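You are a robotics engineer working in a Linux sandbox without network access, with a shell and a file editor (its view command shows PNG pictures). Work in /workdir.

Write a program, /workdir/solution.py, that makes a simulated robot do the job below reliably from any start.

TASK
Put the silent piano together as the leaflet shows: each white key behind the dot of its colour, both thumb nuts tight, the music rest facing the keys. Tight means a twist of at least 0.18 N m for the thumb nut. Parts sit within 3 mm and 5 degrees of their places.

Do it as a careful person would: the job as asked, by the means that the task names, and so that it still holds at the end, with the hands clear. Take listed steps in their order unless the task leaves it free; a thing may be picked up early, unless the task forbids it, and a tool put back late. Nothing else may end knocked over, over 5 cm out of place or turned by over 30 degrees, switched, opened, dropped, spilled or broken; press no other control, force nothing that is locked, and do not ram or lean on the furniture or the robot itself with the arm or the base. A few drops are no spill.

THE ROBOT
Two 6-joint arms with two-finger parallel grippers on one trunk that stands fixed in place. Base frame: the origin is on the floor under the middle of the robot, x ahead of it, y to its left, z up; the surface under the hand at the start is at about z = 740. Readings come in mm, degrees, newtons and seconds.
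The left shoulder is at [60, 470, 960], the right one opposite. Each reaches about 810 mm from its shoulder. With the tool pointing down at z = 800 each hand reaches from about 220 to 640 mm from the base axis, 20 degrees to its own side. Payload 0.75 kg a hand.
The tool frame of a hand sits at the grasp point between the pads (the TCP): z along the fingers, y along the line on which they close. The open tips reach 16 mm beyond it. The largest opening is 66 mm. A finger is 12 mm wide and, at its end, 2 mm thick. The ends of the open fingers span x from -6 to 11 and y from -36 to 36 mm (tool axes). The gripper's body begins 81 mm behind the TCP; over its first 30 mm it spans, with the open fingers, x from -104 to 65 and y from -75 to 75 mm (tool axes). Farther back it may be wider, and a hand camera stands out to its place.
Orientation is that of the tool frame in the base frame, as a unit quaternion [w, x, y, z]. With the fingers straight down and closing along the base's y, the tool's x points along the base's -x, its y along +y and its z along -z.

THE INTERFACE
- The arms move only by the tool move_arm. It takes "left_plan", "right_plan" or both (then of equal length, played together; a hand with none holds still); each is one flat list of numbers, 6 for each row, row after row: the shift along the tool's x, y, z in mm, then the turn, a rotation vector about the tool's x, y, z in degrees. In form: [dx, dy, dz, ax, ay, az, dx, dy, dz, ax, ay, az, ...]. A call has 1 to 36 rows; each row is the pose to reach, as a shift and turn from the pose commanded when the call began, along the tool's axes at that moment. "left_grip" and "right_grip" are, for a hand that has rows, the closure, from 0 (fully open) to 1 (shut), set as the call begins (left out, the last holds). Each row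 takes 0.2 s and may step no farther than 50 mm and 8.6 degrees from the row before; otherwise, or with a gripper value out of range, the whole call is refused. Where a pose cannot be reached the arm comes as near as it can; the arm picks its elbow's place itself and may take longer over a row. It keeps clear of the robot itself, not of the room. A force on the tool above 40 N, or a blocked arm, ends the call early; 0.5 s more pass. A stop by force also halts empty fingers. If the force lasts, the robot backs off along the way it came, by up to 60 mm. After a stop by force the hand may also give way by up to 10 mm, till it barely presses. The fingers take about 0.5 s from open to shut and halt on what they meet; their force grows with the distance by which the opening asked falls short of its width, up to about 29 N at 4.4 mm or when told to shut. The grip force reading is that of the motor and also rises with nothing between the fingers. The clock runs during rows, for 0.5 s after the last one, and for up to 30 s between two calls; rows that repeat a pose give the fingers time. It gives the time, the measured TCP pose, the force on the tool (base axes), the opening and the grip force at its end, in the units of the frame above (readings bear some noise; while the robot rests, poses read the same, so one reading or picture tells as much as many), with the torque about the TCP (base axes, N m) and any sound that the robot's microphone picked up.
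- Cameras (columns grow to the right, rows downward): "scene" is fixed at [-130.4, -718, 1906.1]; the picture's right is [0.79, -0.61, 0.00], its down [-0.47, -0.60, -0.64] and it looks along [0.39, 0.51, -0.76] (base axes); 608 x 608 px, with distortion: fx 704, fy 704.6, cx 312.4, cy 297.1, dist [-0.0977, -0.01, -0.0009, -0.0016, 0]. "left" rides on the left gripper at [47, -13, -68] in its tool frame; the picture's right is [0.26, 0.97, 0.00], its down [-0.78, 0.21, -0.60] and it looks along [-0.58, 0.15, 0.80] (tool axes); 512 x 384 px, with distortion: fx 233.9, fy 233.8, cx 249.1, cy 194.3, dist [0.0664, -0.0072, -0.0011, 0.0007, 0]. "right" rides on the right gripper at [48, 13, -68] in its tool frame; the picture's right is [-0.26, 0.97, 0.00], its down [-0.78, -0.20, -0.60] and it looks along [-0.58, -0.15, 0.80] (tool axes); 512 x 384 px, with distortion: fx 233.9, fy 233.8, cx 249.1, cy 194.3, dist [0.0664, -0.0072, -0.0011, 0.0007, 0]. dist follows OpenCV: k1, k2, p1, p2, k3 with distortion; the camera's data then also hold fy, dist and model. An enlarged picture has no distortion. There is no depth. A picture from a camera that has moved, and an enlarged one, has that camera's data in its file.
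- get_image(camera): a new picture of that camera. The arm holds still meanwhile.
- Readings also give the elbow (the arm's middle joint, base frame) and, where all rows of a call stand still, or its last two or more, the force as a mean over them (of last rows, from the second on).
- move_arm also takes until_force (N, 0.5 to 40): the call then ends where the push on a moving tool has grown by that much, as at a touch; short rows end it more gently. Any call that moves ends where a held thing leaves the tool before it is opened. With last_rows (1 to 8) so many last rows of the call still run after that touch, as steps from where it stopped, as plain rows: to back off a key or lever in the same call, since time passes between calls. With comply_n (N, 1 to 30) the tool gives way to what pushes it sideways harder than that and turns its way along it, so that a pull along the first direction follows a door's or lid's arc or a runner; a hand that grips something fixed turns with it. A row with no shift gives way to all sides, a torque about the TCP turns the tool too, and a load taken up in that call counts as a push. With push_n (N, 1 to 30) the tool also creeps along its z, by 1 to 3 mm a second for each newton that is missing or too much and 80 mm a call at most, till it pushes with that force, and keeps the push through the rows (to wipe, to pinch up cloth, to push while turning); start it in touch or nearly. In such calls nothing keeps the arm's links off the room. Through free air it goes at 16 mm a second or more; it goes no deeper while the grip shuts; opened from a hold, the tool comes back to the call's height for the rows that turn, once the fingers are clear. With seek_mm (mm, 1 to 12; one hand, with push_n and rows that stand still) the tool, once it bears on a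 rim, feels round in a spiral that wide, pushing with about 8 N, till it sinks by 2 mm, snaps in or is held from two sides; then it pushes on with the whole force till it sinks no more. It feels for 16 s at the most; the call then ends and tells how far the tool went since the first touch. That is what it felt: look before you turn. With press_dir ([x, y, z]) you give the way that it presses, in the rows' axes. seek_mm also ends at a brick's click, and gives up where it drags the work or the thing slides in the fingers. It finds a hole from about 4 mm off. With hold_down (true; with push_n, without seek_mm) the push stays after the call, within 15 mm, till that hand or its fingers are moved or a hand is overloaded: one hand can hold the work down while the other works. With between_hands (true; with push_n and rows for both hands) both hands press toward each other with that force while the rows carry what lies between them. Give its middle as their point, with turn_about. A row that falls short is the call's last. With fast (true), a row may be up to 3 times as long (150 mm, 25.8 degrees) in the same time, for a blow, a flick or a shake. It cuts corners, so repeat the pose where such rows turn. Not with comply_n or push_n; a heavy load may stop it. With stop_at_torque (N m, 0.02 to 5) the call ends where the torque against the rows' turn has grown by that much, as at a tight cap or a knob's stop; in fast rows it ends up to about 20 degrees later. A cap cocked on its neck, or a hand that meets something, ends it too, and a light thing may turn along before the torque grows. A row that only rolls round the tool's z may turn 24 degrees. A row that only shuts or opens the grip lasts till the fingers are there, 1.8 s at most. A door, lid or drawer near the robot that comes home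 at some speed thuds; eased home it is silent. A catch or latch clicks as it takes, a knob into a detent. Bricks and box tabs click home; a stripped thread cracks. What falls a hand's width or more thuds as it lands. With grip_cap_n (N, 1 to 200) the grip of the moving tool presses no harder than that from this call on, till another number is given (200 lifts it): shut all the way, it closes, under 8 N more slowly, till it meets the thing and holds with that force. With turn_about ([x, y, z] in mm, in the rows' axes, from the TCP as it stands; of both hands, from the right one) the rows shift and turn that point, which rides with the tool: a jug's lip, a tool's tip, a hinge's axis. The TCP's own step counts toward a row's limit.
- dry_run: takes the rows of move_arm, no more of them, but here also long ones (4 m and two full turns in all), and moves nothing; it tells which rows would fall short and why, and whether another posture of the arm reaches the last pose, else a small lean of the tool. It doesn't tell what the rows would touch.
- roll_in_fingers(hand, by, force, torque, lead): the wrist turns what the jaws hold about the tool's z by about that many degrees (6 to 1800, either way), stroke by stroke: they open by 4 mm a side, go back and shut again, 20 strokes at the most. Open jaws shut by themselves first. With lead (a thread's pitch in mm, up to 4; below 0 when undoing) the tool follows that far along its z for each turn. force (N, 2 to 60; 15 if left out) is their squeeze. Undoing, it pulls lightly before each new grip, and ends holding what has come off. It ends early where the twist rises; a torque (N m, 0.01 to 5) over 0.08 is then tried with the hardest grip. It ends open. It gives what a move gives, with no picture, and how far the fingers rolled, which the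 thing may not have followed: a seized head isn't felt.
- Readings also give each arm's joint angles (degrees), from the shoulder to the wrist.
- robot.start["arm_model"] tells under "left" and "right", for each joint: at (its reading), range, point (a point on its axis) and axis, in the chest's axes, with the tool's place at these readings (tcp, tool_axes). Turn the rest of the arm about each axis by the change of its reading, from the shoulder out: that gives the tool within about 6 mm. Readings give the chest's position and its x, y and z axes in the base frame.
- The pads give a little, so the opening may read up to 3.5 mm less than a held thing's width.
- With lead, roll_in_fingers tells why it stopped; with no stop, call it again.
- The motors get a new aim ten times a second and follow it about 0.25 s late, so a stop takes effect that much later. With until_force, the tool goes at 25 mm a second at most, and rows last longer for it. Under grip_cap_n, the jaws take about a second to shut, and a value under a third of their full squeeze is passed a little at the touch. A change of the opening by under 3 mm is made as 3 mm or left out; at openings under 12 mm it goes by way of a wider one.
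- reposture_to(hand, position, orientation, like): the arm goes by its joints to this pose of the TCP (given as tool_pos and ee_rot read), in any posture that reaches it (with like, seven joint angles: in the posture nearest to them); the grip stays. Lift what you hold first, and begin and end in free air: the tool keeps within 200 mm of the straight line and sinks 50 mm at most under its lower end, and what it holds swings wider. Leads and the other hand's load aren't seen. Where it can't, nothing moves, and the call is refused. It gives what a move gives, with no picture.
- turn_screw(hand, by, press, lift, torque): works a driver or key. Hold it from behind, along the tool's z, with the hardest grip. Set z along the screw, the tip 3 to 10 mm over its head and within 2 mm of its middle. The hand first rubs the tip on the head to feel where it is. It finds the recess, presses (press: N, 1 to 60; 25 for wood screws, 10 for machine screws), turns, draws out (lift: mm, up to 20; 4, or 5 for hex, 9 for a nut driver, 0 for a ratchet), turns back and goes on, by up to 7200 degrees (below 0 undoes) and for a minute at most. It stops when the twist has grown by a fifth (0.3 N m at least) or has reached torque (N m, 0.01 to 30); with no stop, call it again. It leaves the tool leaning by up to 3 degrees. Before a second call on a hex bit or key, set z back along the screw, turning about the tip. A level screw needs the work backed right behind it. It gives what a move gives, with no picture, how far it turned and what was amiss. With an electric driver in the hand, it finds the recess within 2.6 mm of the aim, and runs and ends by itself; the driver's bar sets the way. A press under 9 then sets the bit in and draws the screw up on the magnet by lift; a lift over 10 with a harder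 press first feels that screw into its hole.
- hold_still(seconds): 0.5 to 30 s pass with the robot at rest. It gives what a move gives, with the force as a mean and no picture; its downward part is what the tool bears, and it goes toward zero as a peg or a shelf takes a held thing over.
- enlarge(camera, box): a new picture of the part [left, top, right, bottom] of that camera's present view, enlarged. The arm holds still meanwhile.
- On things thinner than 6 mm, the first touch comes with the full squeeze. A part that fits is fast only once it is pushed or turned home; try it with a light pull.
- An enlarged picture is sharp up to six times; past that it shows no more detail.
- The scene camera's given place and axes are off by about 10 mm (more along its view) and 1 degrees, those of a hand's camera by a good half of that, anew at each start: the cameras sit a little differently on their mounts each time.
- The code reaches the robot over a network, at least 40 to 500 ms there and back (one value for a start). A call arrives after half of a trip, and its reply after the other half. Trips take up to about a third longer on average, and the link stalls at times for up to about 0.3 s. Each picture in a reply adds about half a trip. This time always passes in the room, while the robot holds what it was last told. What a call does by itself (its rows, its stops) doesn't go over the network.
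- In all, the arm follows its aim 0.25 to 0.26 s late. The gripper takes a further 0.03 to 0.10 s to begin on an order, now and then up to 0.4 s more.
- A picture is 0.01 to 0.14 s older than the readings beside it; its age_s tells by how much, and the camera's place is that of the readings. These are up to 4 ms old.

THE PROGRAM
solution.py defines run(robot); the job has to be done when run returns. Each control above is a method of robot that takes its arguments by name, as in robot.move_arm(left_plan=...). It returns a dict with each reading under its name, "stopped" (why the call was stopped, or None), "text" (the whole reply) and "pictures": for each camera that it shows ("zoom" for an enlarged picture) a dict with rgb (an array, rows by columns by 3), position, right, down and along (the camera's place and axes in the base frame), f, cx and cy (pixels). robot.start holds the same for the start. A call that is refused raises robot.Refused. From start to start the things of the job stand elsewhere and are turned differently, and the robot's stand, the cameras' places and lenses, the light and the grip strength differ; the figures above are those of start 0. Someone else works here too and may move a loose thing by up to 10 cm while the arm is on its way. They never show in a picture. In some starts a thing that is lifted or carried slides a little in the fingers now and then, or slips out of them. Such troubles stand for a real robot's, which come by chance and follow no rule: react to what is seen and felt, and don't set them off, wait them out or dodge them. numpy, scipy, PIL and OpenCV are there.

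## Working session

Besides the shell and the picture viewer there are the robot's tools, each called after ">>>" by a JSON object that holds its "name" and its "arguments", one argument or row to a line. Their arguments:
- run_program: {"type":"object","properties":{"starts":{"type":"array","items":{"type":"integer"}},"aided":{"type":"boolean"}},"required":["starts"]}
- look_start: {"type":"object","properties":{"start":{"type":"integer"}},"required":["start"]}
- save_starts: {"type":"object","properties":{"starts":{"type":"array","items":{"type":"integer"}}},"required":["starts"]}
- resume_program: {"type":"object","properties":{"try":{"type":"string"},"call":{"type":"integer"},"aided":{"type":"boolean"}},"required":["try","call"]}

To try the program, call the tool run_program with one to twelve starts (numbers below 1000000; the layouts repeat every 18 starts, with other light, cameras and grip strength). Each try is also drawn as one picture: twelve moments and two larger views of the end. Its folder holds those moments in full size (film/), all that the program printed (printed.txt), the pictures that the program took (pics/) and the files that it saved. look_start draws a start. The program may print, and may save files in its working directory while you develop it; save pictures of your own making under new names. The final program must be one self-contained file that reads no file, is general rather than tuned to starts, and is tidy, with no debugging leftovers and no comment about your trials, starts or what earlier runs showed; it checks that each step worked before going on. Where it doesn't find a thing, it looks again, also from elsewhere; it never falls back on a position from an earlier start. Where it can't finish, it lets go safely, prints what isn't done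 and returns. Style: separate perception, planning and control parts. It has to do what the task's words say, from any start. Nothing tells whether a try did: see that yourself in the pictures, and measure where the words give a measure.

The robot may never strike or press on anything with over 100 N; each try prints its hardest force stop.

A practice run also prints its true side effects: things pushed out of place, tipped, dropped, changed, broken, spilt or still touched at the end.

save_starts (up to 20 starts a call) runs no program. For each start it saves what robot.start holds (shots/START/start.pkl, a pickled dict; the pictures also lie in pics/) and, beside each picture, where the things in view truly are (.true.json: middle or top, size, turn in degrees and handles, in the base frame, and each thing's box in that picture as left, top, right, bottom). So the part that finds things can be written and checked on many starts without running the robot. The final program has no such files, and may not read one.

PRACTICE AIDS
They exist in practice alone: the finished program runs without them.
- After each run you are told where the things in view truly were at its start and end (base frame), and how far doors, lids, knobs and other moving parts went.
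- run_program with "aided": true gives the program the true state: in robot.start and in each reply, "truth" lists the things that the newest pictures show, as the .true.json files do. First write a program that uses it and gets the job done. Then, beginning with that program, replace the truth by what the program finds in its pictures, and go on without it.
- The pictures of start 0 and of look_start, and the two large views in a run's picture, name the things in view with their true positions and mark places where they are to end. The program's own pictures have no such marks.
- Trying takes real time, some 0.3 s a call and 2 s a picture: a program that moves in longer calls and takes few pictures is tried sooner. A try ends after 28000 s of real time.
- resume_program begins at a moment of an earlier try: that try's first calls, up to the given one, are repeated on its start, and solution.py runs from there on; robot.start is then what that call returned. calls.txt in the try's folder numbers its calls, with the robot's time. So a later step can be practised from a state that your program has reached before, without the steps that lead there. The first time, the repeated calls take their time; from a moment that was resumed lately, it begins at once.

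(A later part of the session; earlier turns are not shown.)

```bash
cd /workdir && cat src/d_scene.py
```

```text
# ======================================================================
# Perception: calibrating the arms, and keeping track of the parts
# ======================================================================

class Calibration:
    """Finds the arms' errors from repeated sightings of parts that lie still on the table."""

    PRIOR = np.array([0.5, 0.5, 0.5, 1.4, 1.6, 2.0, 4.0, 5.0, 4.0, 0.4, 0.4, 0.4, 2.0, 2.0, 2.5, 0.3, 0.5, 0.1])
    MODEL_ERROR = spread_of(0.3, 0.3, 0.5, 0.2, 0.2, 0.1)
    PLANAR = [0, 1, 5]

    def __init__(self, chains):
        self.chains, self.landmarks, self.sightings = chains, [], []
        self.covariance = np.diag(np.tile(self.PRIOR, 2) ** 2)

    def new_landmark(self, T):
        self.landmarks.append(level(T))
        self.covariance = np.pad(self.covariance, (0, 3))
        self.covariance[-3:, -3:] = spread_of(30, 30, 10)
        return len(self.landmarks) - 1

    def add(self, picture, landmark, fit):
        values, axes = np.linalg.eigh(fit.information)
        values = np.maximum(values, 1e-6)
        noise = axes @ np.diag(1 / values) @ axes.T + self.MODEL_ERROR
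        seen = inverse(picture.pose) @ fit.pose
        offset = axes @ (axes.T @ fit.gradient / values)
        self.sightings.append((picture.hand, picture.q, landmark, seen, np.linalg.inv(np.linalg.cholesky(noise)), offset))

    def slopes(self, hand, q, T, landmark=None):
        """How a thing at T seems to move, in its own axes, with each unknown."""
        chain, first = self.chains[hand], 18 * HANDS.index(hand)
        slopes = np.zeros((6, len(self.covariance)))
        slopes[:, first:first + 18] = -adjoint(inverse(T) @ chain.camera(q)) @ chain.sensitivity(q)
        if landmark is not None:
            slopes[self.PLANAR, 36 + 3 * landmark + np.arange(3)] = 1
        return slopes

    def spread(self, hand, q, T, landmark=None):
        slopes = self.slopes(hand, q, T, landmark)
        return slopes @ self.covariance @ slopes.T

    def doubt(self, hand):
        """The standard deviation (mm) of a camera's place on its hand, the worst way."""
        first = 18 * HANDS.index(hand) + 6
        return np.sqrt(np.linalg.eigvalsh(self.covariance[first:first + 3, first:first + 3])[-1])

    def solve(self):
        stiffness = np.r_[np.tile(self.PRIOR, 2), np.full(3 * len(self.landmarks), 50.0)] ** -2
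        for round_ in range(4):
            errors = np.concatenate([self.chains[hand].errors for hand in HANDS])
            normal, pull = np.diag(stiffness), stiffness * np.pad(errors, (0, len(stiffness) - 36))
            for hand, q, landmark, seen, root, offset in self.sightings:
                T = self.landmarks[landmark]
                miss = root @ (to_vector(inverse(self.chains[hand].camera(q) @ seen) @ T) + offset)
                slopes = root @ self.slopes(hand, q, T, landmark)
                weight = 1 / (1 + miss @ miss / 12) if round_ else 1.0
                normal += weight * slopes.T @ slopes
                pull += weight * slopes.T @ miss
            self.covariance = np.linalg.inv(normal)
            step = -self.covariance @ pull
            for hand, change in zip(HANDS, step[:36].reshape(2, 18)):
                self.chains[hand].errors += change
            for index, (x, y, yaw) in enumerate(step[36:].reshape(-1, 3)):
                self.landmarks[index] = self.landmarks[index] @ shift(x, y) @ turn("z", yaw)


Lie = namedtuple("Lie", "pose shape template")


class Part:
    """A thing of the kit. `pose` is None while it is not known where it is."""

    def __init__(self, name, kind, shape, grasps=(), note=None):
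        self.name, self.kind, self.note, self.shape, self.template = name, kind, note, shape, Template(shape)
        self.grasps = [grasp for grasp in grasps if not shape.contains(apply(grasp.hold, hand_points(grasp.opening)[1]), 4).any()]
        self.failures, self.relays, self.misses = Counter(), 0, 0
        self.pose = self.last_pose = self.landmark = None
        self.holder = self.grasp = self.in_hand = self.seat = self.stud = None

    @cached_property
    def lies(self):
        """The ways in which the part may come to rest after a fall."""
        poses = self.shape.lies()
        return [Lie(T, shape, Template(shape)) for T, shape in zip(poses, map(self.shape.moved, poses))]

    def nearest_lie(self, up):
        """The way of lying that comes nearest to having this direction of the part up."""
        return max(self.lies, key=lambda lie: lie.pose[2, :3] @ up)

    def touch(self, grasp):
        """The hold that has the shut fingertips on the part's face, over the place of a grasp."""
        tips = apply(grasp.hold @ PAD, (0, 0, 0))
        depth = cast([(self.shape, np.eye(4))], tips + 1e3 * grasp.outward, -1e3 * grasp.outward[None])[0][0]
        return pose(1e3 * (1 - min(depth, 1)) * grasp.outward) @ grasp.hold

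    def loose(self):
        return self.pose is not None and not (self.holder or self.seat or self.stud)

    def flat(self):
        """Whether it stands on the table the right way up."""
        return stands_flat(self.pose)

    def lose(self):
        self.last_pose = self.last_pose if self.pose is None else self.pose
        self.pose = self.holder = None

    def covers(self, points, margin=0.0):
        """Which points lie over the part, seen from above."""
        local = apply(inverse(self.pose), points) - self.shape.middle
        return (np.abs(local[..., :2]) < self.shape.extent[:2] + margin).all(-1)


class TableMap:
    """Where the table top is, and what stands tall behind the bed (the leaflet)."""

    CELL = 5.0
    XS, YS = np.arange(100.0, 1000.0, CELL), np.arange(-850.0, 850.0, CELL)
    CELLS = grid(XS, YS, [TABLE_Z])

    def __init__(self, pictures, scene):
        bare = np.zeros(len(self.CELLS), bool)
        for picture in pictures:
            picture.pose = scene.chains[picture.hand].camera(picture.q)
            bare |= (picture.odds()[TABLE][picture.cells(picture.pixels_of(self.CELLS))] > 0.5) \
                & (np.linalg.norm(self.CELLS - picture.pose[:3, 3], axis=1) < 750)
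        bare = cv2.morphologyEx(self.image(bare), cv2.MORPH_OPEN, np.ones((3, 3), np.uint8))
        parts = self.image(np.any([part.covers(self.CELLS, 18) for part in scene.parts if part.pose is not None], axis=0))
        _, labels = cv2.connectedComponents(bare | parts)
        patch = np.isin(labels, labels[parts > 0])
        top = np.zeros_like(bare)
        cv2.fillConvexPoly(top, cv2.convexHull(cv2.findNonZero(bare * patch)), 1)
        self.inland = self.CELL * (cv2.distanceTransform(top, cv2.DIST_L2, 3) - cv2.distanceTransform(1 - top, cv2.DIST_L2, 3))
        behind = self.CELLS - scene.bed.pose[:3, 3]
        unexplained = self.image((behind[:, 0] > 130) & (np.abs(behind[:, 1]) < 380)) & (1 - (bare | parts))
        tall = cv2.morphologyEx(unexplained, cv2.MORPH_OPEN, np.ones((9, 9), np.uint8))
        self.heights = np.minimum(5 * self.CELL * cv2.distanceTransform(tall, cv2.DIST_L2, 3), 450)

    def image(self, cells):
        return cells.reshape(len(self.XS), len(self.YS)).astype(np.uint8)

    def from_edge(self, points):
        """How far inside the table's edge points lie."""
        i = np.clip((points[..., 0] - self.XS[0]) / self.CELL + 0.5, 0, len(self.XS) - 1).astype(int)
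        j = np.clip((points[..., 1] - self.YS[0]) / self.CELL + 0.5, 0, len(self.YS) - 1).astype(int)
        return self.inland[i, j]


class Scene:
    """What is known of the table and the parts on it."""

    AT_REST = spread_of(2.0, 2.0, 0.7, 0.25, 0.25, 1.0)
    NUDGED = spread_of(7.0, 7.0, 0.7, 0.25, 0.25, 4.0)
    ROUGH = spread_of(3.0, 4.0, 0.1, 0.1, 0.1, 2.0)
    IN_FINGERS = spread_of(3.0, 1.0, 2.5, 1.0, 4.0, 1.0)
    SLIPS = (shift(), turn("y", 6), turn("y", -6), shift(x=5), shift(x=-5), shift(z=4), turn("y", 14), turn("y", -14))
    ON_PINS = spread_of(0.3, 0.3, 3.0, 1.5, 0.5, 0.15)
    ON_STUD = spread_of(0.5, 0.5, 1.0, 0.3, 0.3, 0.1)
    PERCHED = spread_of(3.0, 3.0, 5.0, 8.0, 3.0, 2.0)
    OFFERED = spread_of(3.0, 3.0, 3.0, 1.5, 1.5, 1.5)
    FALLEN = spread_of(4.0, 3.0, 0.7, 1.0, 0.5, 2.0)

    def __init__(self, chains):
        self.chains, self.calibration, self.table = chains, Calibration(chains), None
        self.bed, self.rail = Part("key bed", "bed", bed_shape()), Part("key rail", "rail", rail_shape(), rail_grasps())
        self.white_keys = [Part(f"{name} key", "white", white_key_shape(note), white_key_grasps(note), note)
                           for note, name in enumerate(DOT_NAMES)]
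        self.parts = [self.bed, *self.white_keys]
        self.parts += [Part("black key", "black", black_key_shape(), black_key_grasps()) for _ in BLACK_PINS]
        self.parts += [self.rail]
        self.parts += [Part("thumb nut", "nut", nut_shape(), nut_grasps()) for _ in range(2)]
        self.parts += [Part("music rest", "rest", rest_shape(), rest_grasps())]
        self.seats, self.hints, self.bad_spots, self.misfits = seats_on_bed(), [], [], Counter()

    def missing(self):
        return [part for part in self.parts if part.pose is None]

    def held(self):
        return next((part for part in self.parts if part.holder), None)

    def open_seats(self, part):
        taken = [other.seat or other.stud for other in self.parts]
        return [seat for seat in self.seats if (seat.kind, seat.note) == (part.kind, part.note) and seat not in taken]

    def bodies(self, without=None):
        return [(part.shape, part.pose) for part in self.parts
                if part is not without and part.pose is not None and part.seat is None]

    def obstacles(self):
        """What the hands have to keep clear of; a lost part counts as lying where it was."""
        places = ((part, part.last_pose if part.pose is None else part.pose) for part in self.parts)
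        return [(part, T) for part, T in places if T is not None and not (part.holder or part.seat)]

    def berths(self):
        """Room to be left, if possible, around what stands tall and tips over at a touch."""
        return [(part.shape.padded(22, 22, 25), T) for part, T in self.obstacles() if part.kind == "rest"]

    def join(self, part, seat):
        """Count a part as seated: from now on it is a piece of the bed's shape."""
        part.seat, part.stud, self.bed.misses = seat, None, 0
        self.bed.shape = bed_shape([other for other in self.parts if other.seat])
        self.bed.template = Template(self.bed.shape)

    # ----- from afar -----

    def track(self, picture, part, spread):
        """Fit a part near where it is thought to be. Returns the fit if it is good, and
        whether the picture shows that the part is gone."""
        if part.template.support(picture, part.pose)[0].max() < 0.3:
            return None, False
        blur = np.sqrt(spread[0, 0] + spread[1, 1] + 4 * spread[5, 5])
        start = part.template.polish(picture, part.pose, spread) if blur > 4 else None
        fit = Fit(picture, part.shape, part.pose, spread, self.bodies(part), start)
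        shown, agreement = part.template.support(picture, fit.pose)
        if fit.share > 0.55 and agreement > 0.2:
            return fit, False
        return None, shown.mean() > 0.5 and len(fit.edges.ids) > 25 and fit.share < 0.35 and agreement < 0

    def explained(self, model, T):
        """Whether a part at T would lie largely where known parts are."""
        spots = apply(T, model.template.points[model.template.materials != TABLE])
        return sum(part.covers(spots, 3).mean() for part in self.parts if part.loose()) > 0.35

    def forget_twins(self):
        """Two parts that turn out to lie at one place were one part, seen twice: look for both anew."""
        pairs = combinations([part for part in self.parts if part.loose() and part.flat()], 2)
        for twins in [(a, b) for a, b in pairs if a.kind == b.kind and gap(a.pose, b.pose)[0] < 9]:
            for part in twins:
                part.pose = part.last_pose = None

    def next_hint(self):
        """The corners of the likeliest thing that was glimpsed and is still unexplained."""
        kinds = [part.kind for part in self.missing()]
        self.hints = [(count, model, T) for count, model, T in self.hints if model.kind in kinds and not self.explained(model, T)]
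        if not self.hints:
            return None
        _, model, T = max(self.hints, key=lambda hint: hint[0])
        self.hints = [hint for hint in self.hints if gap(hint[2], T)[0] > 25]
        return apply(T, model.shape.middle + model.shape.extent * grid((-1, 0, 1), (-1, 0, 1), (-1, 1)))

    def likelihood(self, points):
        """How likely a missing part is to lie at each point: near where it was, else around the bed."""
        centre = (self.bed.last_pose if self.bed.pose is None else self.bed.pose)[:3, 3]
        odds = np.exp(-(((points - centre) / (330, 650, np.inf)) ** 2).sum(1))
        for part in self.missing():
            if part.last_pose is not None:
                odds += 30 * np.exp(-(((points - apply(part.last_pose, part.shape.middle)) / (120, 120, np.inf)) ** 2).sum(1))
        return odds

    def still_open(self, picture, points):
        """How much doubt a picture leaves about what lies at each point."""
        pixels = picture.pixels_of(points)
        shown = picture.shows(pixels, 12) & (np.linalg.norm(points - picture.pose[:3, 3], axis=1) < 500)
        busy = cv2.blur(np.float32(picture.odds()[IVORY:].max(0) > 0.3), (17, 17))[picture.cells(pixels)] > 0.15
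        known = np.any([part.covers(points, 15) for part in self.parts if part.loose()] or [shown & False], axis=0)
        return np.where(shown, np.where(busy & ~known, 0.65, 0.2), 1.0)

    def identify(self, picture, model, guess):
        """Fit a part like `model` near a guess. Returns the fit and, for a white key, its note if that shows:
        of the one that the dot names and those of like hue, the one whose shape fits best."""
        spread = self.ROUGH * (4 if model is self.bed else 1) + self.calibration.spread(picture.hand, picture.q, guess)
        start = model.template.polish(picture, guess, spread)
        note = dot_colour(picture, start) if model.kind == "white" else None
        rivals = [model] if note is None else [self.white_keys[(note + step) % 8] for step in (0, -1, 1)]
        fits = {part: Fit(picture, part.shape, guess, 4 * spread, self.bodies(part), start) for part in rivals}
        best = max(fits, key=lambda part: fits[part].merit() * (1.0 if part is rivals[0] else 0.8))
        return fits[best], None if note is None else best.note

    def discover(self, picture, kind):
        """Look all over a picture for the missing parts of a kind; yields each with its fit.

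        What looks right but isn't shown well enough is noted as a hint for the next view,
        and so is the former place of a white key that turns up elsewhere.
        """
        missing = [part for part in self.missing() if part.kind == kind]
        known = [part for part in self.parts if part.loose()]

        def free(places):
            near = np.linalg.norm(places - picture.pose[:3, 3], axis=1) < 620
            return near & ~np.any([part.covers(places) for part in known] or [~near], axis=0)

        model = self.white_keys[1] if kind == "white" else missing[0]
        guesses = model.template.candidates(picture, model.template.on_table(picture, free), len(missing) + (5 if kind == "rest" else 2))
        sightings = [self.identify(picture, model, guess) for guess in guesses if not self.explained(model, guess)]
        for fit, note in sorted(sightings, key=lambda sighting: -sighting[0].credit()):
            waiting = [part for part in missing if part.pose is None]
            if not waiting or self.explained(model, fit.pose):
                continue
            part = next((part for part in waiting + [key for key in self.white_keys if key in known and note is not None]
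                         if part.note == note), None)
            shown, agreement = (part or model).template.support(picture, fit.pose)
            if part and fit.pinned and fit.share > 0.58 and agreement > 0.3 and shown.min() > 0.3 and shown.mean() > 0.45:
                self.hints += [(fit.count, part, part.pose)] * (part in known)
                part.pose = fit.pose
                yield part, fit
            elif fit.count > 30 and fit.share > 0.4 and agreement > 0.5:
                self.hints.append((fit.count, model, fit.pose))

    def study(self, picture):
        """Use a picture of the untouched table to calibrate the arms and to find the parts."""
        calibration = self.calibration
        for kinds in (("bed",), STEPS):
            self.place(picture)
            for part in [part for part in self.parts if part.kind in kinds and part.pose is not None]:
                spread = calibration.spread(picture.hand, picture.q, part.pose, part.landmark)
                fit, gone = self.track(picture, part, 2 * spread + self.AT_REST / 4)
                if fit:
                    calibration.add(picture, part.landmark, fit)
                elif gone:
                    part.lose()
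            for kind in kinds:
                if any(part.kind == kind for part in self.missing()) and (kind == "bed" or self.bed.pose is not None):
                    for part, fit in self.discover(picture, kind):
                        part.landmark = calibration.new_landmark(fit.pose)
                        calibration.add(picture, part.landmark, fit)
            calibration.solve()
        self.place(picture)

    def place(self, picture):
        """Bring the parts and a picture's camera up to date with the calibration."""
        for part in self.parts:
            if part.pose is not None:
                part.pose = self.calibration.landmarks[part.landmark]
        self.forget_twins()
        picture.place(self.chains[picture.hand], int(4 + 3 * self.calibration.doubt(picture.hand)))

    def watch(self, picture, but=None):
        """Check the loose parts that a picture shows; tells whether one of them is gone."""
        missing = self.missing()
        for part in [part for part in self.parts if part.loose() and part.flat() and part is not but]:
            fit, gone = self.track(picture, part, self.AT_REST)
            if gone:
                part.lose()
            elif fit and fit.pinned and but is None:
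                part.pose = level(fit.pose)
        return self.missing() != missing

    def review(self, picture):
        """Use a picture, once the arms are calibrated, to see what has moved and what was missing."""
        self.watch(picture)
        self.forget_twins()
        for kind in ("bed",) + STEPS:
            for part in [part for part in self.missing() if part.kind == kind]:
                if part.pose is None and (kind == "bed" or part.last_pose is None):
                    list(self.discover(picture, kind))
                elif part.pose is None and self.bed.pose is not None:
                    self.find_again(picture, part)

    def find_again(self, picture, part):
        """Look for a lost part, which may lie any way up: on the table, on other things or on its pins."""
        news, relief, guesses = picture.news(self.bodies()), Relief(self, without=[part]), []

        def near(places):
            return np.linalg.norm(places - picture.pose[:3, 3], axis=1) < 620

        for lie in part.lies:
            last = part.last_pose @ inverse(lie.pose)
            for batches, spread in ((lie.template.on_table(news, near), self.FALLEN), (relief.draped(lie.shape, last), self.PERCHED)):
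                guesses += [(lie, T, spread) for T in lie.template.candidates(news, batches, 2)]
        fits = [self.fit_lying(picture, news, part, *guess) for guess in guesses]
        fits = [fit for fit in fits if self.plausible(picture, news, part, fit)]
        if fits:
            fits += self.fits_any_way_up(picture, news, part, max(fits, key=Fit.credit).pose)
        fits += self.fits_on_pins(picture, part, part.last_pose)
        fit = max((fit for fit in fits if self.plausible(picture, news, part, fit)), key=Fit.credit, default=None)
        if fit is not None and fit.share > 0.65 and part.template.support(picture, fit.pose)[0].min() > 0.5:
            part.pose = fit.pose
        elif fit is not None:
            self.hints.append((fit.count, part, fit.pose))

    def fits_on_pins(self, picture, part, T):
        """Fits of a part on the pins of the seats near T. Few edges show there, so a clean fit counts for more."""
        guesses = [(seat, seat.nearest(self.bed.pose, T)) for seat in self.open_seats(part)]
        fits = [self.close_fit(picture, part, raised(guess, share * seat.depth), self.ON_PINS)
                for seat, guess in guesses if gap(guess, T)[0] < 60 for share in (0, 0.4, 0.8)]
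        for fit in fits:
            fit.prior = 2.6 if fit.share > 0.8 else 1.0
        return fits

    def fit_lying(self, picture, news, part, lie, T, spread):
        """Fit a part that lies in a certain way, with that way's axes within `spread` of T."""
        start, to_part = lie.template.polish(news, T, spread), adjoint(inverse(lie.pose))
        fit = self.close_fit(picture, part, T @ lie.pose, to_part @ spread @ to_part.T, start @ lie.pose)
        fit.prior = (1.0 if lie is part.lies[0] else 0.87) * (0.92 if spread is self.PERCHED else 1.0)
        return fit

    def fits_any_way_up(self, picture, news, part, T):
        """Fits of a part in all its ways of lying, at about the place that the pose T gives it."""
        axes = T @ inverse(part.nearest_lie(T[2, :3]).pose)
        places = [(axes, self.PERCHED)] + [(level(axes), self.NUDGED)] * int(axes[2, 3] < TABLE_Z + 12)
        if part.kind == "nut":
            places += [(places[-1][0] @ turn("z", yaw), self.NUDGED) for yaw in range(30, 180, 30)]
        return [self.fit_lying(picture, news, part, lie, *place) for lie in part.lies for place in places]

    def plausible(self, picture, news, part, fit):
        """Whether a fit shows a lost part rather than something known."""
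        lie = part.nearest_lie(fit.pose[2, :3])
        T = fit.pose @ inverse(lie.pose)
        inside = apply(T, lie.template.points[lie.template.materials != TABLE] - 5 * UP)
        overlap = max((shape.contains(apply(inverse(at), inside), 0).mean() for shape, at in self.bodies()), default=0)
        ends = part.shape.middle + part.shape.extent * np.array([(0, -1, 0), (0, 1, 0)])
        double = any(np.abs(picture.pixels_of(apply(other.pose, ends)) - picture.pixels_of(apply(fit.pose, ends))).max() < 9
                     for other in self.parts if other.loose() and other.kind == part.kind)
        dotted = part.kind == "white" and lie is part.lies[0]
        least_agreement = -0.2 if fit.count > 60 and fit.share > 0.85 else 0.3
        return fit.pinned and fit.count > 18 and fit.share > 0.45 and overlap < 0.3 and not double \
            and lie.template.support(news, T)[1] > least_agreement \
            and not (dotted and dot_colour(picture, fit.pose) not in (None, part.note))

    def pinned_seat(self, part):
        """The seat whose pins a loose part has in its holes, if there is one."""
        for seat in self.open_seats(part):
            offsets = seat.offsets(self.bed.pose, part.pose)
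            if np.abs(offsets[:, :2]).max() < 2 and offsets[:, 2].max() < seat.depth - 4 and lean_of(part.pose) < 15:
                return seat
        return None

    # ----- from close by -----

    def close_fit(self, picture, part, guess, spread, start=None):
        return Fit(picture, part.shape, guess, spread, self.bodies(part), start, (8.0, 4.0, 2.0, 1.5))

    def refit(self, picture, part, guess, spread, start=None):
        """A close fit if it is a good one, else None."""
        fit = self.close_fit(picture, part, guess, spread, start)
        return fit if fit.count >= 25 and fit.share > 0.5 else None

    def confirm(self, picture, part):
        """Sharpen the pose of a part that lies still; it is lost if the picture shows that it isn't there."""
        fit = self.refit(picture, part, level(part.pose), self.AT_REST) if part.flat() else None
        if fit is None or fit.share < 0.85:
            unmoved = self.close_fit(picture, part, part.pose, self.AT_REST)
            others = [unmoved, *self.fits_any_way_up(picture, picture, part, part.pose), *self.fits_on_pins(picture, part, part.pose)]
            fit = max((other for other in others if other.share > 0.55 and other.merit() > (1.1 * fit.merit() if fit else 18)),
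                      key=Fit.credit, default=fit)
            if fit is None and (len(unmoved.edges.ids) > 45 or unmoved.share < 0.4):
                part.lose()
                raise Trouble(f"the {part.name} isn't where it was")
        part.pose = part.pose if fit is None else fit.pose

    def sight_offered(self, picture, part):
        """Sharpen the pose of a part in one hand as the other hand's camera sees it."""
        lie = part.nearest_lie(apply(inverse(part.pose), picture.pose[:3, 3]))
        fit = max(self.close_fit(picture, part, part.pose, self.OFFERED),
                  self.fit_lying(picture, picture, part, lie, part.pose @ inverse(lie.pose), self.OFFERED), key=Fit.merit)
        if fit.count >= 25 and fit.share > 0.5:
            part.pose = fit.pose

    def follow_bed(self, picture):
        """Follow the bed, which the work shifts a little, as far as a picture shows it."""
        bed, guess = self.bed, level(self.bed.pose)
        fit = self.close_fit(picture, bed, guess, self.AT_REST)
        if fit.share < 0.5 and len(fit.edges.ids) > 70:
            nudged = self.close_fit(picture, bed, guess, self.NUDGED, bed.template.polish(picture, guess, self.NUDGED))
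            if nudged.share > 0.45 and nudged.merit() > 1.5 * fit.merit():
                fit = nudged
            elif fit.share < 0.3 and not bed.misses:
                bed.misses += 1
                bed.lose()
                raise Trouble("the key bed isn't where it was")
        if fit.count >= 25 and fit.share > 0.4:
            bed.pose = fit.pose

    def measure_hold(self, picture, part):
        """See how a part lies in the fingers; it counts as lying as before unless the picture shows otherwise."""
        tool = self.chains[picture.hand].tool(picture.q)
        guess, to_part = tool @ part.in_hand, adjoint(inverse(part.in_hand) @ PAD)
        spread = to_part @ self.IN_FINGERS @ to_part.T
        fit = self.refit(picture, part, guess, spread / 12)
        for slip in self.SLIPS:
            if fit is None or fit.share < 0.88:
                other = self.refit(picture, part, guess, spread, tool @ PAD @ slip @ inverse(PAD) @ part.in_hand)
                if other and other.pinned and other.merit() > (1.1 * fit.merit() + 4 if fit else 30):
                    fit = other
        part.pose = guess if fit is None else fit.pose
        part.in_hand = inverse(tool) @ part.pose

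    def above_seat(self, picture, part, seat):
        """How far a part that was let go stands above its seat at its highest hole; None if it isn't seen on its pins."""
        self.follow_bed(picture)
        guess = seat.nearest(self.bed.pose, part.pose)
        fits = [self.close_fit(picture, part, guess, self.ON_PINS, raised(guess, share * seat.depth)) for share in (0, 0.3, 0.6)]
        fits = [fit for fit in fits if fit.count >= 14 and fit.share > (0.5 if fit.count >= 25 else 0.85)]
        if not fits:
            return None
        part.pose = max(fits, key=Fit.merit).pose
        return seat.offsets(self.bed.pose, part.pose)[:, 2].max()

    def height_on_stud(self, picture, nut, height):
        """How high a nut, thought to be about `height` above its seat, rides on its stud; None if it doesn't show there."""
        nut.pose = raised(self.bed.pose @ nut.stud.pose, height)
        self.follow_bed(picture)
        nut.pose = raised(self.bed.pose @ nut.stud.pose, height)
        fit = self.refit(picture, nut, nut.pose, self.ON_STUD)
        if fit is None:
            return None
        nut.pose = fit.pose
        return nut.stud.offsets(self.bed.pose, nut.pose)[0, 2]
```

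```bash
cd /workdir && cat src/c_fit.py
```

```text
# ======================================================================
# Perception: pictures, and finding a shape in one
# ======================================================================

def tone(rgb):
    """Colour as two log ratios and a log brightness, each scaled by how much it tells."""
    logs = np.log(np.maximum(rgb, 0) + np.float32(10))
    r, g, b = logs[..., 0], logs[..., 1], logs[..., 2]
    return np.stack([(r - b) * 0.8, (2 * g - r - b) * 0.7, (r + g + b) * 0.2], axis=-1)


def table_colour(rgb):
    """The colour of the lit table top in a raw picture, or None if little of it shows."""
    pixels = cv2.blur(np.asarray(rgb, np.float32), (5, 5))[::4, ::4].reshape(-1, 3)
    tones = tone(pixels)
    pixels = pixels[(tones[:, 0] < -0.1) & (np.abs(tones[:, 1]) < 0.15) & (tones[:, 2] > 2.5)]
    if len(pixels) < 600:
        return None
    return np.median(pixels[pixels.sum(1) >= np.percentile(pixels.sum(1), 40)], axis=0)


class Picture:
    """An undistorted picture from a hand's camera; `pose` takes camera axes to the base frame."""

    LOOKS = {TABLE: [COLOURS[TABLE] * k for k in (0.55, 0.8, 1.1)],
             IVORY: [COLOURS[IVORY] * k for k in (0.8, 1.05)],
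             WOOD: [COLOURS[WOOD] * k for k in (0.6, 0.8, 1.05)],
             EBONY: [COLOURS[EBONY] * k for k in (0.45, 0.8, 1.3, 2.0)],
             WALNUT: [COLOURS[WALNUT] * k for k in (0.6, 0.85, 1.1)] + [(122, 108, 98)],
             FELT: [COLOURS[FELT] * k for k in (0.75, 1.05)],
             BRASS: [(95, 78, 32), (135, 112, 48), (185, 155, 70), (225, 205, 125), (235, 225, 170)]}

    def __init__(self, data, hand, q, opening, gain):
        self.hand, self.q, self.opening = hand, q, opening
        self.rgb = np.asarray(data["rgb"], np.float32) * np.float32(gain)
        self.smooth = cv2.GaussianBlur(self.rgb, (0, 0), 0.8)
        self.f = float(data["f"])
        self.centre = np.array([data["cx"], data["cy"]], float)
        self.height, self.width = self.rgb.shape[:2]
        self.pose = self.blind = self._odds = None

    def place(self, chain, margin):
        """Take the camera's pose from the arm's kinematics and blank out the fingers."""
        self.pose = chain.camera(self.q)
        mask = np.zeros((self.height, self.width), np.uint8)
        for corners in finger_corners(self.opening) + carriage_corners(self.opening):
            pixels = self.project(apply(inverse(chain.camera_in_tool()), corners))
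            cv2.fillConvexPoly(mask, cv2.convexHull(np.clip(pixels, -9000, 9000).astype(np.int32)), 1)
        self.blind = cv2.dilate(mask, np.ones((2 * margin + 1,) * 2, np.uint8)) > 0
        self._odds = None

    def odds(self):
        """For each material a map of how much a pixel looks like it: +1 to -1, and 0 where hidden."""
        if self._odds is None:
            tones = tone(self.smooth)
            a, b, c = np.moveaxis(tones, 2, 0).copy()
            squares = [np.min([(a - x) ** 2 + (b - y) ** 2 + (c - z) ** 2 for x, y, z in tone(np.float32(looks))], axis=0)
                       for looks in self.LOOKS.values()]
            self._odds = np.clip(1.9 - 10 * np.sqrt(squares), -1, 1) * ~self.blind
            self._odds[:, [0, -1]] = self._odds[:, :, [0, -1]] = 0
        return self._odds

    def table_only(self):
        """A light copy that only tells where the table shows."""
        light = copy(self)
        light.rgb, light.smooth, light._odds = None, None, np.float16(self.odds()[:TABLE + 1])
        return light

    def news(self, bodies):
        """A copy in which what known bodies explain counts for little, and in which they count as table."""
        pixels = grid(np.arange(0.5, self.height, 2), np.arange(0.5, self.width, 2))[:, ::-1]
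        expected = np.uint8(cast(bodies, self.pose[:3, 3], self.rays(pixels))[1]).reshape(self.height // 2, -1)
        expected = expected.repeat(2, 0).repeat(2, 1)
        news = copy(self)
        news._odds = odds = self.odds().copy()
        odds[TABLE] = np.take_along_axis(odds, np.minimum(expected, BRASS)[None], 0)[0] * (expected <= BRASS)
        for material in range(IVORY, BRASS + 1):
            known = cv2.dilate(np.uint8(expected == material), np.ones((3, 3), np.uint8)) > 0
            odds[material, known] = np.minimum(odds[material, known], 0.25)
        return news

    def project(self, points):
        """Pixels of points given in the camera's axes."""
        return points[..., :2] / np.maximum(points[..., 2:], 1e-3) * self.f + self.centre

    def pixels_of(self, points):
        return self.project(apply(inverse(self.pose), points))

    def rays(self, pixels):
        """Directions in the base frame, scaled to unit depth."""
        flat = (pixels - self.centre) / self.f
        return np.concatenate([flat, np.ones_like(flat[..., :1])], axis=-1) @ self.pose[:3, :3].T

    def cells(self, pixels):
        """Row and column of the nearest pixel in the picture."""
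        return (np.clip(pixels[..., 1] + 0.5, 0, self.height - 1).astype(np.intp),
                np.clip(pixels[..., 0] + 0.5, 0, self.width - 1).astype(np.intp))

    def shows(self, pixels, border=2):
        v, u = self.cells(pixels)
        return (u >= border) & (v >= border) & (u < self.width - border) & (v < self.height - border) & ~self.blind[v, u]

    def sample(self, pixels):
        pixels = pixels.astype(np.float32)
        return cv2.remap(self.smooth, pixels[..., 0], pixels[..., 1], cv2.INTER_LINEAR, borderMode=cv2.BORDER_REPLICATE)


def cast(bodies, origin, directions):
    """First hit of rays on (shape, pose) bodies: depth, material, upward part of the normal, body."""
    count = len(directions)
    depth, material = np.full(count, np.inf), np.full(count, TABLE)
    upward, owner = np.ones(count), np.full(count, -1)
    for index, (shape, T) in enumerate(bodies):
        o, d = apply(inverse(T), origin), directions @ T[:3, :3]
        near, far = slabs(o - shape.middle, d.T, shape.extent)
        rays = np.nonzero((near.max(0) < far.min(0)) & (far.min(0) > 0) & (near.max(0) < depth))[0]
        d = d[rays].T
        for solid in shape.solids if len(rays) else ():
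            so, sd = apply(solid.from_part, o), solid.from_part[:3, :3] @ d
            near, far = slabs(so, sd, solid.half)
            if solid.round:
                a, b = np.maximum((sd[:2] ** 2).sum(0), 1e-18), so[:2] @ sd[:2]
                root = np.sqrt(np.maximum(b * b - a * (so[:2] @ so[:2] - solid.half[0] ** 2), 0))
                near[:2], far[:2] = (-b - root) / a, (-b + root) / a
            enter = near.max(0)
            hit = np.nonzero((enter < far.min(0)) & (enter > 0) & (enter < depth[rays]))[0]
            if len(hit):
                face, which = near[:, hit].argmax(0), rays[hit]
                depth[which], material[which], owner[which] = enter[hit], solid.material, index
                upward[which] = (T[2, :3] @ solid.frame[:3, :3])[face] * -np.sign(sd[face, hit])
    return depth, material, upward, owner


def slabs(origin, directions, half):
    """Where rays enter and leave the three slabs of a box."""
    inverted = 1 / np.where(np.abs(directions) < 1e-9, 1e-9, directions)
    a, b = (-half - origin)[:, None] * inverted, (half - origin)[:, None] * inverted
    return np.minimum(a, b), np.maximum(a, b)


class Template:
    """Spots on top of a shape and on the table around it, each with the material it should show."""

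    COUNT = 240

    def __init__(self, shape):
        step = np.clip(shape.extent[:2].min() / 50, 1.0, 2.5)
        xs, ys = (np.arange(shape.low[i] - 12, shape.high[i] + 12, step) for i in (0, 1))
        plan, sky = grid(xs, ys), 1e4
        depth, material, _, _ = cast([(shape, np.eye(4))], sky * UP, np.c_[plan / sky, -np.ones(len(plan))])
        height = np.where(material == TABLE, 0.6 * min(shape.high[2], 15.0), sky - depth)
        labels, rng = material.reshape(len(xs), len(ys)), np.random.default_rng(0)
        tops = np.float32(height * (material != UNKNOWN)).reshape(labels.shape)
        in_the_open = cv2.dilate(tops, np.ones((2 * round(7 / step) + 1,) * 2, np.uint8)).ravel() < height + 8
        pools = {}
        for kind in range(BRASS + 1):
            inside = cv2.distanceTransform((labels == kind).astype(np.uint8), cv2.DIST_L2, 3).ravel() * step
            pool = np.nonzero((inside > 6) & (inside < 10) if kind == TABLE else (inside > 3) & in_the_open)[0]
            if len(pool) * step ** 2 > 40:
                pools[kind] = pool
        self.materials = np.resize(list(pools), self.COUNT).astype(np.int32)
        wall = (height > 80) & (material == WOOD)
        if wall.any():
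            pools[WOOD] = np.r_[pools[WOOD], np.repeat(np.nonzero(wall)[0], 8)]
        chosen = np.array([rng.choice(pools[kind]) for kind in self.materials])
        levels = height[chosen] * np.where(wall[chosen], rng.uniform(0.1, 0.95, self.COUNT), 1.0)
        self.points = np.c_[plan[chosen], levels].astype(np.float32)
        self.around_origin = [kind for kind, pool in pools.items() if np.linalg.norm(plan[pool], axis=1).min() < 22]
        if wall.any():
            beside = (self.materials == TABLE) & (np.arange(self.COUNT) % 4 > 1)
            self.points[beside] = self.around_wall(plan[wall], height[wall].max(), rng.uniform(0, np.pi, beside.sum()))
            self.around_origin = [WOOD]
        self.step = np.clip(shape.extent[:2].min() / 4, 3.0, 8.0)
        pitch = 3 if shape.extent.max() > 30 else 15 if np.ptp(shape.extent[:2]) > 1 else 360
        self.turns = np.stack([turn("z", yaw) for yaw in range(0, 360, pitch)])

    @staticmethod
    def around_wall(footprint, top, angles):
        """Spots just outside an upright wall's outline, in its plane: the wall hides none of them."""
        x, z = np.cos(angles) * (np.ptp(footprint[:, 0]) / 2 + 9), np.sin(angles) * (top + 9)
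        stretch = 1 / np.maximum(np.abs(np.cos(angles)), np.sin(angles))
        return np.c_[x * stretch, 0 * x, z * stretch] + np.r_[footprint.mean(0), 0]

    def score(self, picture, poses, count=COUNT):
        """How well the first `count` spots agree with the picture, for each pose."""
        lens = np.c_[[picture.f, 0, 0], [0, picture.f, 0], np.r_[picture.centre + 0.5, 1]] @ inverse(picture.pose)[:3]
        spots = np.c_[self.points[:count], np.ones(count, np.float32)].T
        u, v, depth = np.tensordot(lens, poses, (1, -2)).astype(np.float32) @ spots
        scale = 1 / np.maximum(depth, 1)
        rows = np.clip(v * scale, 0, picture.height - 1).astype(np.int32) + picture.height * self.materials[:count]
        return picture.odds().take(rows * picture.width + np.clip(u * scale, 0, picture.width - 1).astype(np.int32)).mean(-1)

    def support(self, picture, T):
        """For each of the shape's own materials, the share of its spots in view and how well they agree."""
        pixels = picture.pixels_of(apply(T, self.points))
        shown, odds = picture.shows(pixels), picture.odds()[(self.materials, *picture.cells(pixels))]
        groups = [self.materials == kind for kind in set(self.materials) - {TABLE}]
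        return (np.array([shown[group].mean() for group in groups]),
                min((odds[shown & group].mean() for group in groups if (shown & group).sum() > 9), default=0.0))

    def polish(self, picture, T, spread, rounds=7):
        """Climb to the best pose within `spread` by sampling ever closer around the best samples."""
        rng, mean, scatter = np.random.default_rng(0), np.zeros(6), 1.5 * spread
        stiffness = np.linalg.inv(spread + 1e-6 * np.eye(6))
        for _ in range(rounds):
            moves = rng.multivariate_normal(mean, scatter, 300, check_valid="ignore")
            scores = self.score(picture, T @ from_vector(moves)) - 0.002 * ((moves @ stiffness) * moves).sum(1)
            best = moves[np.argsort(-scores)[:30]]
            mean, scatter = best.mean(0), np.cov(best.T) + 0.1 * scatter
        return T @ from_vector(mean)

    def on_table(self, picture, wanted):
        """Batches of all poses on the table, at places for which `wanted` holds and that show the right colours."""
        xs, ys = np.arange(170, 860, self.step), np.arange(-760, 760, self.step)
        places = grid(xs, ys, [TABLE_Z])
        odds = picture.odds()[(slice(None), *picture.cells(picture.pixels_of(places + 14 * UP)))]
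        likely, near = np.ones(len(places), bool), np.ones((int(40 / self.step) | 1,) * 2, np.uint8)
        for kind in self.around_origin:
            likely &= cv2.dilate((odds[kind] > 0.3).reshape(len(xs), len(ys)).astype(np.uint8), near).ravel() > 0
        places = places[likely][wanted(places[likely])]
        for start in range(0, len(places), 100):
            yield (self.turns + pose(places[start:start + 100])[:, None] - np.eye(4)).reshape(-1, 4, 4)

    def candidates(self, picture, batches, limit):
        """The best distinct poses among some batches of them."""
        def best(poses):
            return poses[np.argsort(-self.score(picture, poses, 48))[:1500]]

        poses = np.zeros((0, 4, 4))
        for batch in batches:
            poses = np.concatenate([poses if len(poses) < 5000 else best(poses), batch[self.score(picture, batch, 15) > 0.1]])
        poses = best(poses)
        scores, found = self.score(picture, poses), []
        while len(found) < limit and len(poses) and scores.max() > 0.18:
            best = poses[scores.argmax()]
            found.append(best)
            apart = np.linalg.norm(poses[:, :3, 3] - best[:3, 3], axis=1) > 20
            scores[~apart & (poses[:, :3, 0] @ best[:3, 0] > 0)] = -1
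        return found


class Edges:
    """The points of one body's edges that a picture should show, with the colours on both sides."""

    def __init__(self, picture, shape, T, others):
        to_camera = inverse(picture.pose) @ T
        points = apply(to_camera, shape.points)
        pixels = picture.project(points)
        along = picture.project(points + 0.05 * shape.tangents @ to_camera[:3, :3].T) - pixels
        normals = unit(along[:, ::-1] * [1, -1])
        scale = picture.f / np.maximum(points[:, 2], 1.0)
        keep = (np.arange(len(points)) % 2 == 0) | (scale > 1.8)
        keep &= (points[:, 2] > 20) & picture.shows(pixels + 3 * normals) & picture.shows(pixels - 3 * normals)
        ids = np.nonzero(keep & (np.linalg.norm(along, axis=1) > 0.02 * scale) & (shape.sizes * scale > 5))[0]
        probes = pixels[ids, None] + np.array([-2.5, -0.4, 0.4, 2.5])[:, None] * normals[ids, None]
        hits = cast([(shape, T)] + others, picture.pose[:3, 3], picture.rays(probes).reshape(-1, 3))
        depth, material, upward, owner = (values.reshape(-1, 4) for values in hits)
        ahead, slack = points[ids, 2, None] - depth[:, 1:3], 0.5 + 3.0 / scale[ids, None]
        seen = (ahead < slack).all(1) & ((np.abs(ahead) < slack) & (owner[:, 1:3] == 0)).any(1)
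        colours = COLOURS[material] * (0.5 + 0.5 * np.clip(upward, 0, 1))[..., None]
        for shiny in (EBONY, BRASS):
            tops = (material == shiny) & (upward > 0.8) & (owner == 0)
            if tops[:, ::3].sum() > 8:
                colours[tops] = np.median(picture.smooth[picture.cells(probes[:, ::3][tops[:, ::3]])], axis=0)
        steps = np.linalg.norm(np.diff(tone(colours), axis=1), axis=2)
        plain = np.maximum(steps[:, 0], steps[:, 2]) < 0.45 * steps[:, 1]
        across = unit(np.cross(shape.tangents[ids], shape.points[ids] - inverse(to_camera)[:3, 3]))
        jut = (shape.outward[ids] * across).sum(1)
        good = seen & plain & (steps[:, 1] > 0.2) & (material != UNKNOWN).all(1) & (material[:, 1:3] != EBONY).any(1)
        good &= (material != BRASS).all(1) | (shape.outward[ids] @ T[2, :3] > -0.5)
        crease, sharp = material[:, 1] == material[:, 2], shape.bevels[ids] < 0.7
        good &= np.where(crease, sharp & (scale[ids] < 1.5), sharp | (np.abs(jut) >= 1))
        inset = across * (np.sign(jut) * np.maximum(np.abs(jut) - 1, 0) * shape.bevels[ids])[:, None]
        self.picture, self.ids = picture, ids[good]
        self.points, self.normals = shape.points[self.ids] - inset[good], normals[self.ids]
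        self.colours, self.across = colours[good][:, 1:3], across[good]
        self.slack = np.clip(shape.plays[self.ids] * scale[self.ids], 1.0, 7.0)
        self.found = self.targets = None

    def weights(self):
        """How much each channel of tone counts: hue tells little in the dark, and brightness little in shadows."""
        hue = np.clip((self.colours.mean(2).min(1) - 15) / 50, 0.1, 1.0)
        hue_step = hue * np.linalg.norm(np.diff(tone(self.colours), axis=1)[:, 0, :2], axis=1)
        return np.c_[hue, hue, np.maximum(1 / (1 + (hue_step / 0.4) ** 2), 0.4)]

    def search(self, T, reach):
        """Find each point's edge within `reach` pixels, or a little more than its slack, of where the pose puts it."""
        picture, side = self.picture, 4
        pixels = picture.pixels_of(apply(T, self.points))
        reach = np.maximum(reach, 1.5 * self.slack)[:, None]
        steps = np.arange(-round(2 * reach.max()) - side, round(2 * reach.max()) + side + 1) * 0.5
        probes = pixels[:, None] + steps[:, None] * self.normals[:, None]
        profile = picture.sample(probes)
        weights = self.weights()[:, None]
        tones, wanted = tone(profile) * weights, tone(self.colours) * weights
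        before, after, step = tones[:, :-2 * side], tones[:, 2 * side:], wanted[:, 1] - wanted[:, 0]
        amount = ((after - before) * step[:, None]).sum(2) / (step ** 2).sum(1)[:, None]
        likeness = (unit(after - before) * unit(step)[:, None]).sum(2)
        oddness = np.minimum(np.linalg.norm(before - wanted[:, :1], axis=2), 1.0) \
            + np.minimum(np.linalg.norm(after - wanted[:, 1:], axis=2), 1.0)
        slope = ((profile[:, side + 1:-side + 1] - profile[:, side - 1:-side - 1])
                 * unit(profile[:, 2 * side:] - profile[:, :-2 * side])).sum(2)
        peak = np.zeros_like(slope, bool)
        peak[:, 1:-1] = (slope[:, 1:-1] >= slope[:, :-2]) & (slope[:, 1:-1] > slope[:, 2:]) & (slope[:, 1:-1] > 1.5)
        shown = picture.shows(probes, 1)
        usable = peak & (amount > 0.3) & (likeness > 0.6) & shown[:, :-2 * side] & shown[:, 2 * side:]
        usable &= np.abs(steps[side:-side]) < reach
        score = np.minimum(amount, 1.0) - 0.7 * oddness - 0.4 * np.abs(steps[side:-side]) / reach
        best = np.clip(np.where(usable, score, -9).argmax(1), 1, slope.shape[1] - 2)
        rows = np.arange(len(best))
        a, b, c = slope[rows, best - 1], slope[rows, best], slope[rows, best + 1]
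        offset = steps[best + side] + 0.25 * (a - c) / np.minimum(a - 2 * b + c, -1e-6)
        self.found = usable[rows, best]
        self.targets = (pixels + offset[:, None] * self.normals)[self.found]

    def misses(self, T):
        """How far (pixels) each found edge lies from where the pose puts it, and how that changes with it."""
        to_camera = inverse(self.picture.pose) @ T
        points, normals = self.points[self.found], self.normals[self.found]
        seen = apply(to_camera, points)
        misses = ((self.picture.project(seen) - self.targets) * normals).sum(1)
        slopes = np.c_[normals, -(normals * seen[:, :2]).sum(1) / seen[:, 2]] * self.picture.f / seen[:, 2:]
        slopes = slopes @ to_camera[:3, :3]
        return misses, np.c_[slopes, np.cross(points, slopes) * np.radians(1)]


class Fit:
    """A shape moved from a guess onto its edges in a picture, as far as `spread` lets it."""

    def __init__(self, picture, shape, guess, spread, others, start=None, reaches=(5.0, 3.0, 1.5)):
        self.pose, self.spread = guess if start is None else start, spread
        self.share, self.count, self.pinned, self.prior = 0.0, 0, False, 1.0
        stiffness = np.linalg.inv(spread)
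        for reach in reaches:
            self.edges = Edges(picture, shape, self.pose, others)
            if len(self.edges.ids) < 10:
                return
            self.edges.search(self.pose, reach)
            slack = self.edges.slack[self.edges.found]
            for width in np.geomspace(reach / 2, max(reach / 5, 0.5), 5):
                misses, slopes = self.edges.misses(self.pose)
                weights = 0.5 / slack ** 2 / (1 + (misses / np.maximum(width, slack / 2)) ** 2) ** 1.5
                self.information, self.gradient = slopes.T @ (slopes * weights[:, None]), slopes.T @ (weights * misses)
                self.spread = np.linalg.inv(self.information + stiffness)
                step = -self.spread @ (self.gradient + stiffness @ to_vector(inverse(guess) @ self.pose))
                self.pose = self.pose @ from_vector(step)
                self.gradient = self.gradient + self.information @ step
        on_edge = np.zeros(len(self.edges.ids), bool)
        on_edge[self.edges.found] = np.abs(misses) < slack
        groups = [on_edge[np.abs(self.edges.across[:, axis]) > 0.5] for axis in np.argsort(np.abs(self.pose[2, :3]))[:2]]
        self.count, self.pinned = int(on_edge.sum()), min(group.sum() for group in groups) >= 5
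        self.share = min([on_edge.mean()] + [group.mean() + 0.15 for group in groups if len(group) >= 8])

    def merit(self):
        return self.count * self.share * self.prior

    def credit(self):
        """The merit for choosing among different ways of lying, which show different numbers of edges."""
        return self.merit() * self.share ** 2


def dot_colour(picture, T):
    """Which dot a white key at about this pose carries; None if its head doesn't show."""
    pixels = picture.pixels_of(apply(T, grid(np.arange(-10.0, 11), DOT_Y + np.arange(-8.0, 9), [KEY_HEIGHT])))
    if not picture.shows(pixels).all():
        return None
    tones = tone(picture.smooth[picture.cells(pixels)])
    hues = tones[:, :2] - np.median(tones[tones[:, 2] >= np.percentile(tones[:, 2], 85), :2], axis=0)
    hues = hues[(np.linalg.norm(hues, axis=1) > 0.09) & (np.linalg.norm(tones - tone(COLOURS[TABLE]), axis=1) > 0.1)]
    if len(hues) < 60:
        return None
    votes = np.bincount((unit(hues) @ unit(tone(COLOURS[DOT:])[:, :2]).T).argmax(1), minlength=8)
    return int(votes.argmax()) if votes.max() > 0.5 * len(hues) else None
```

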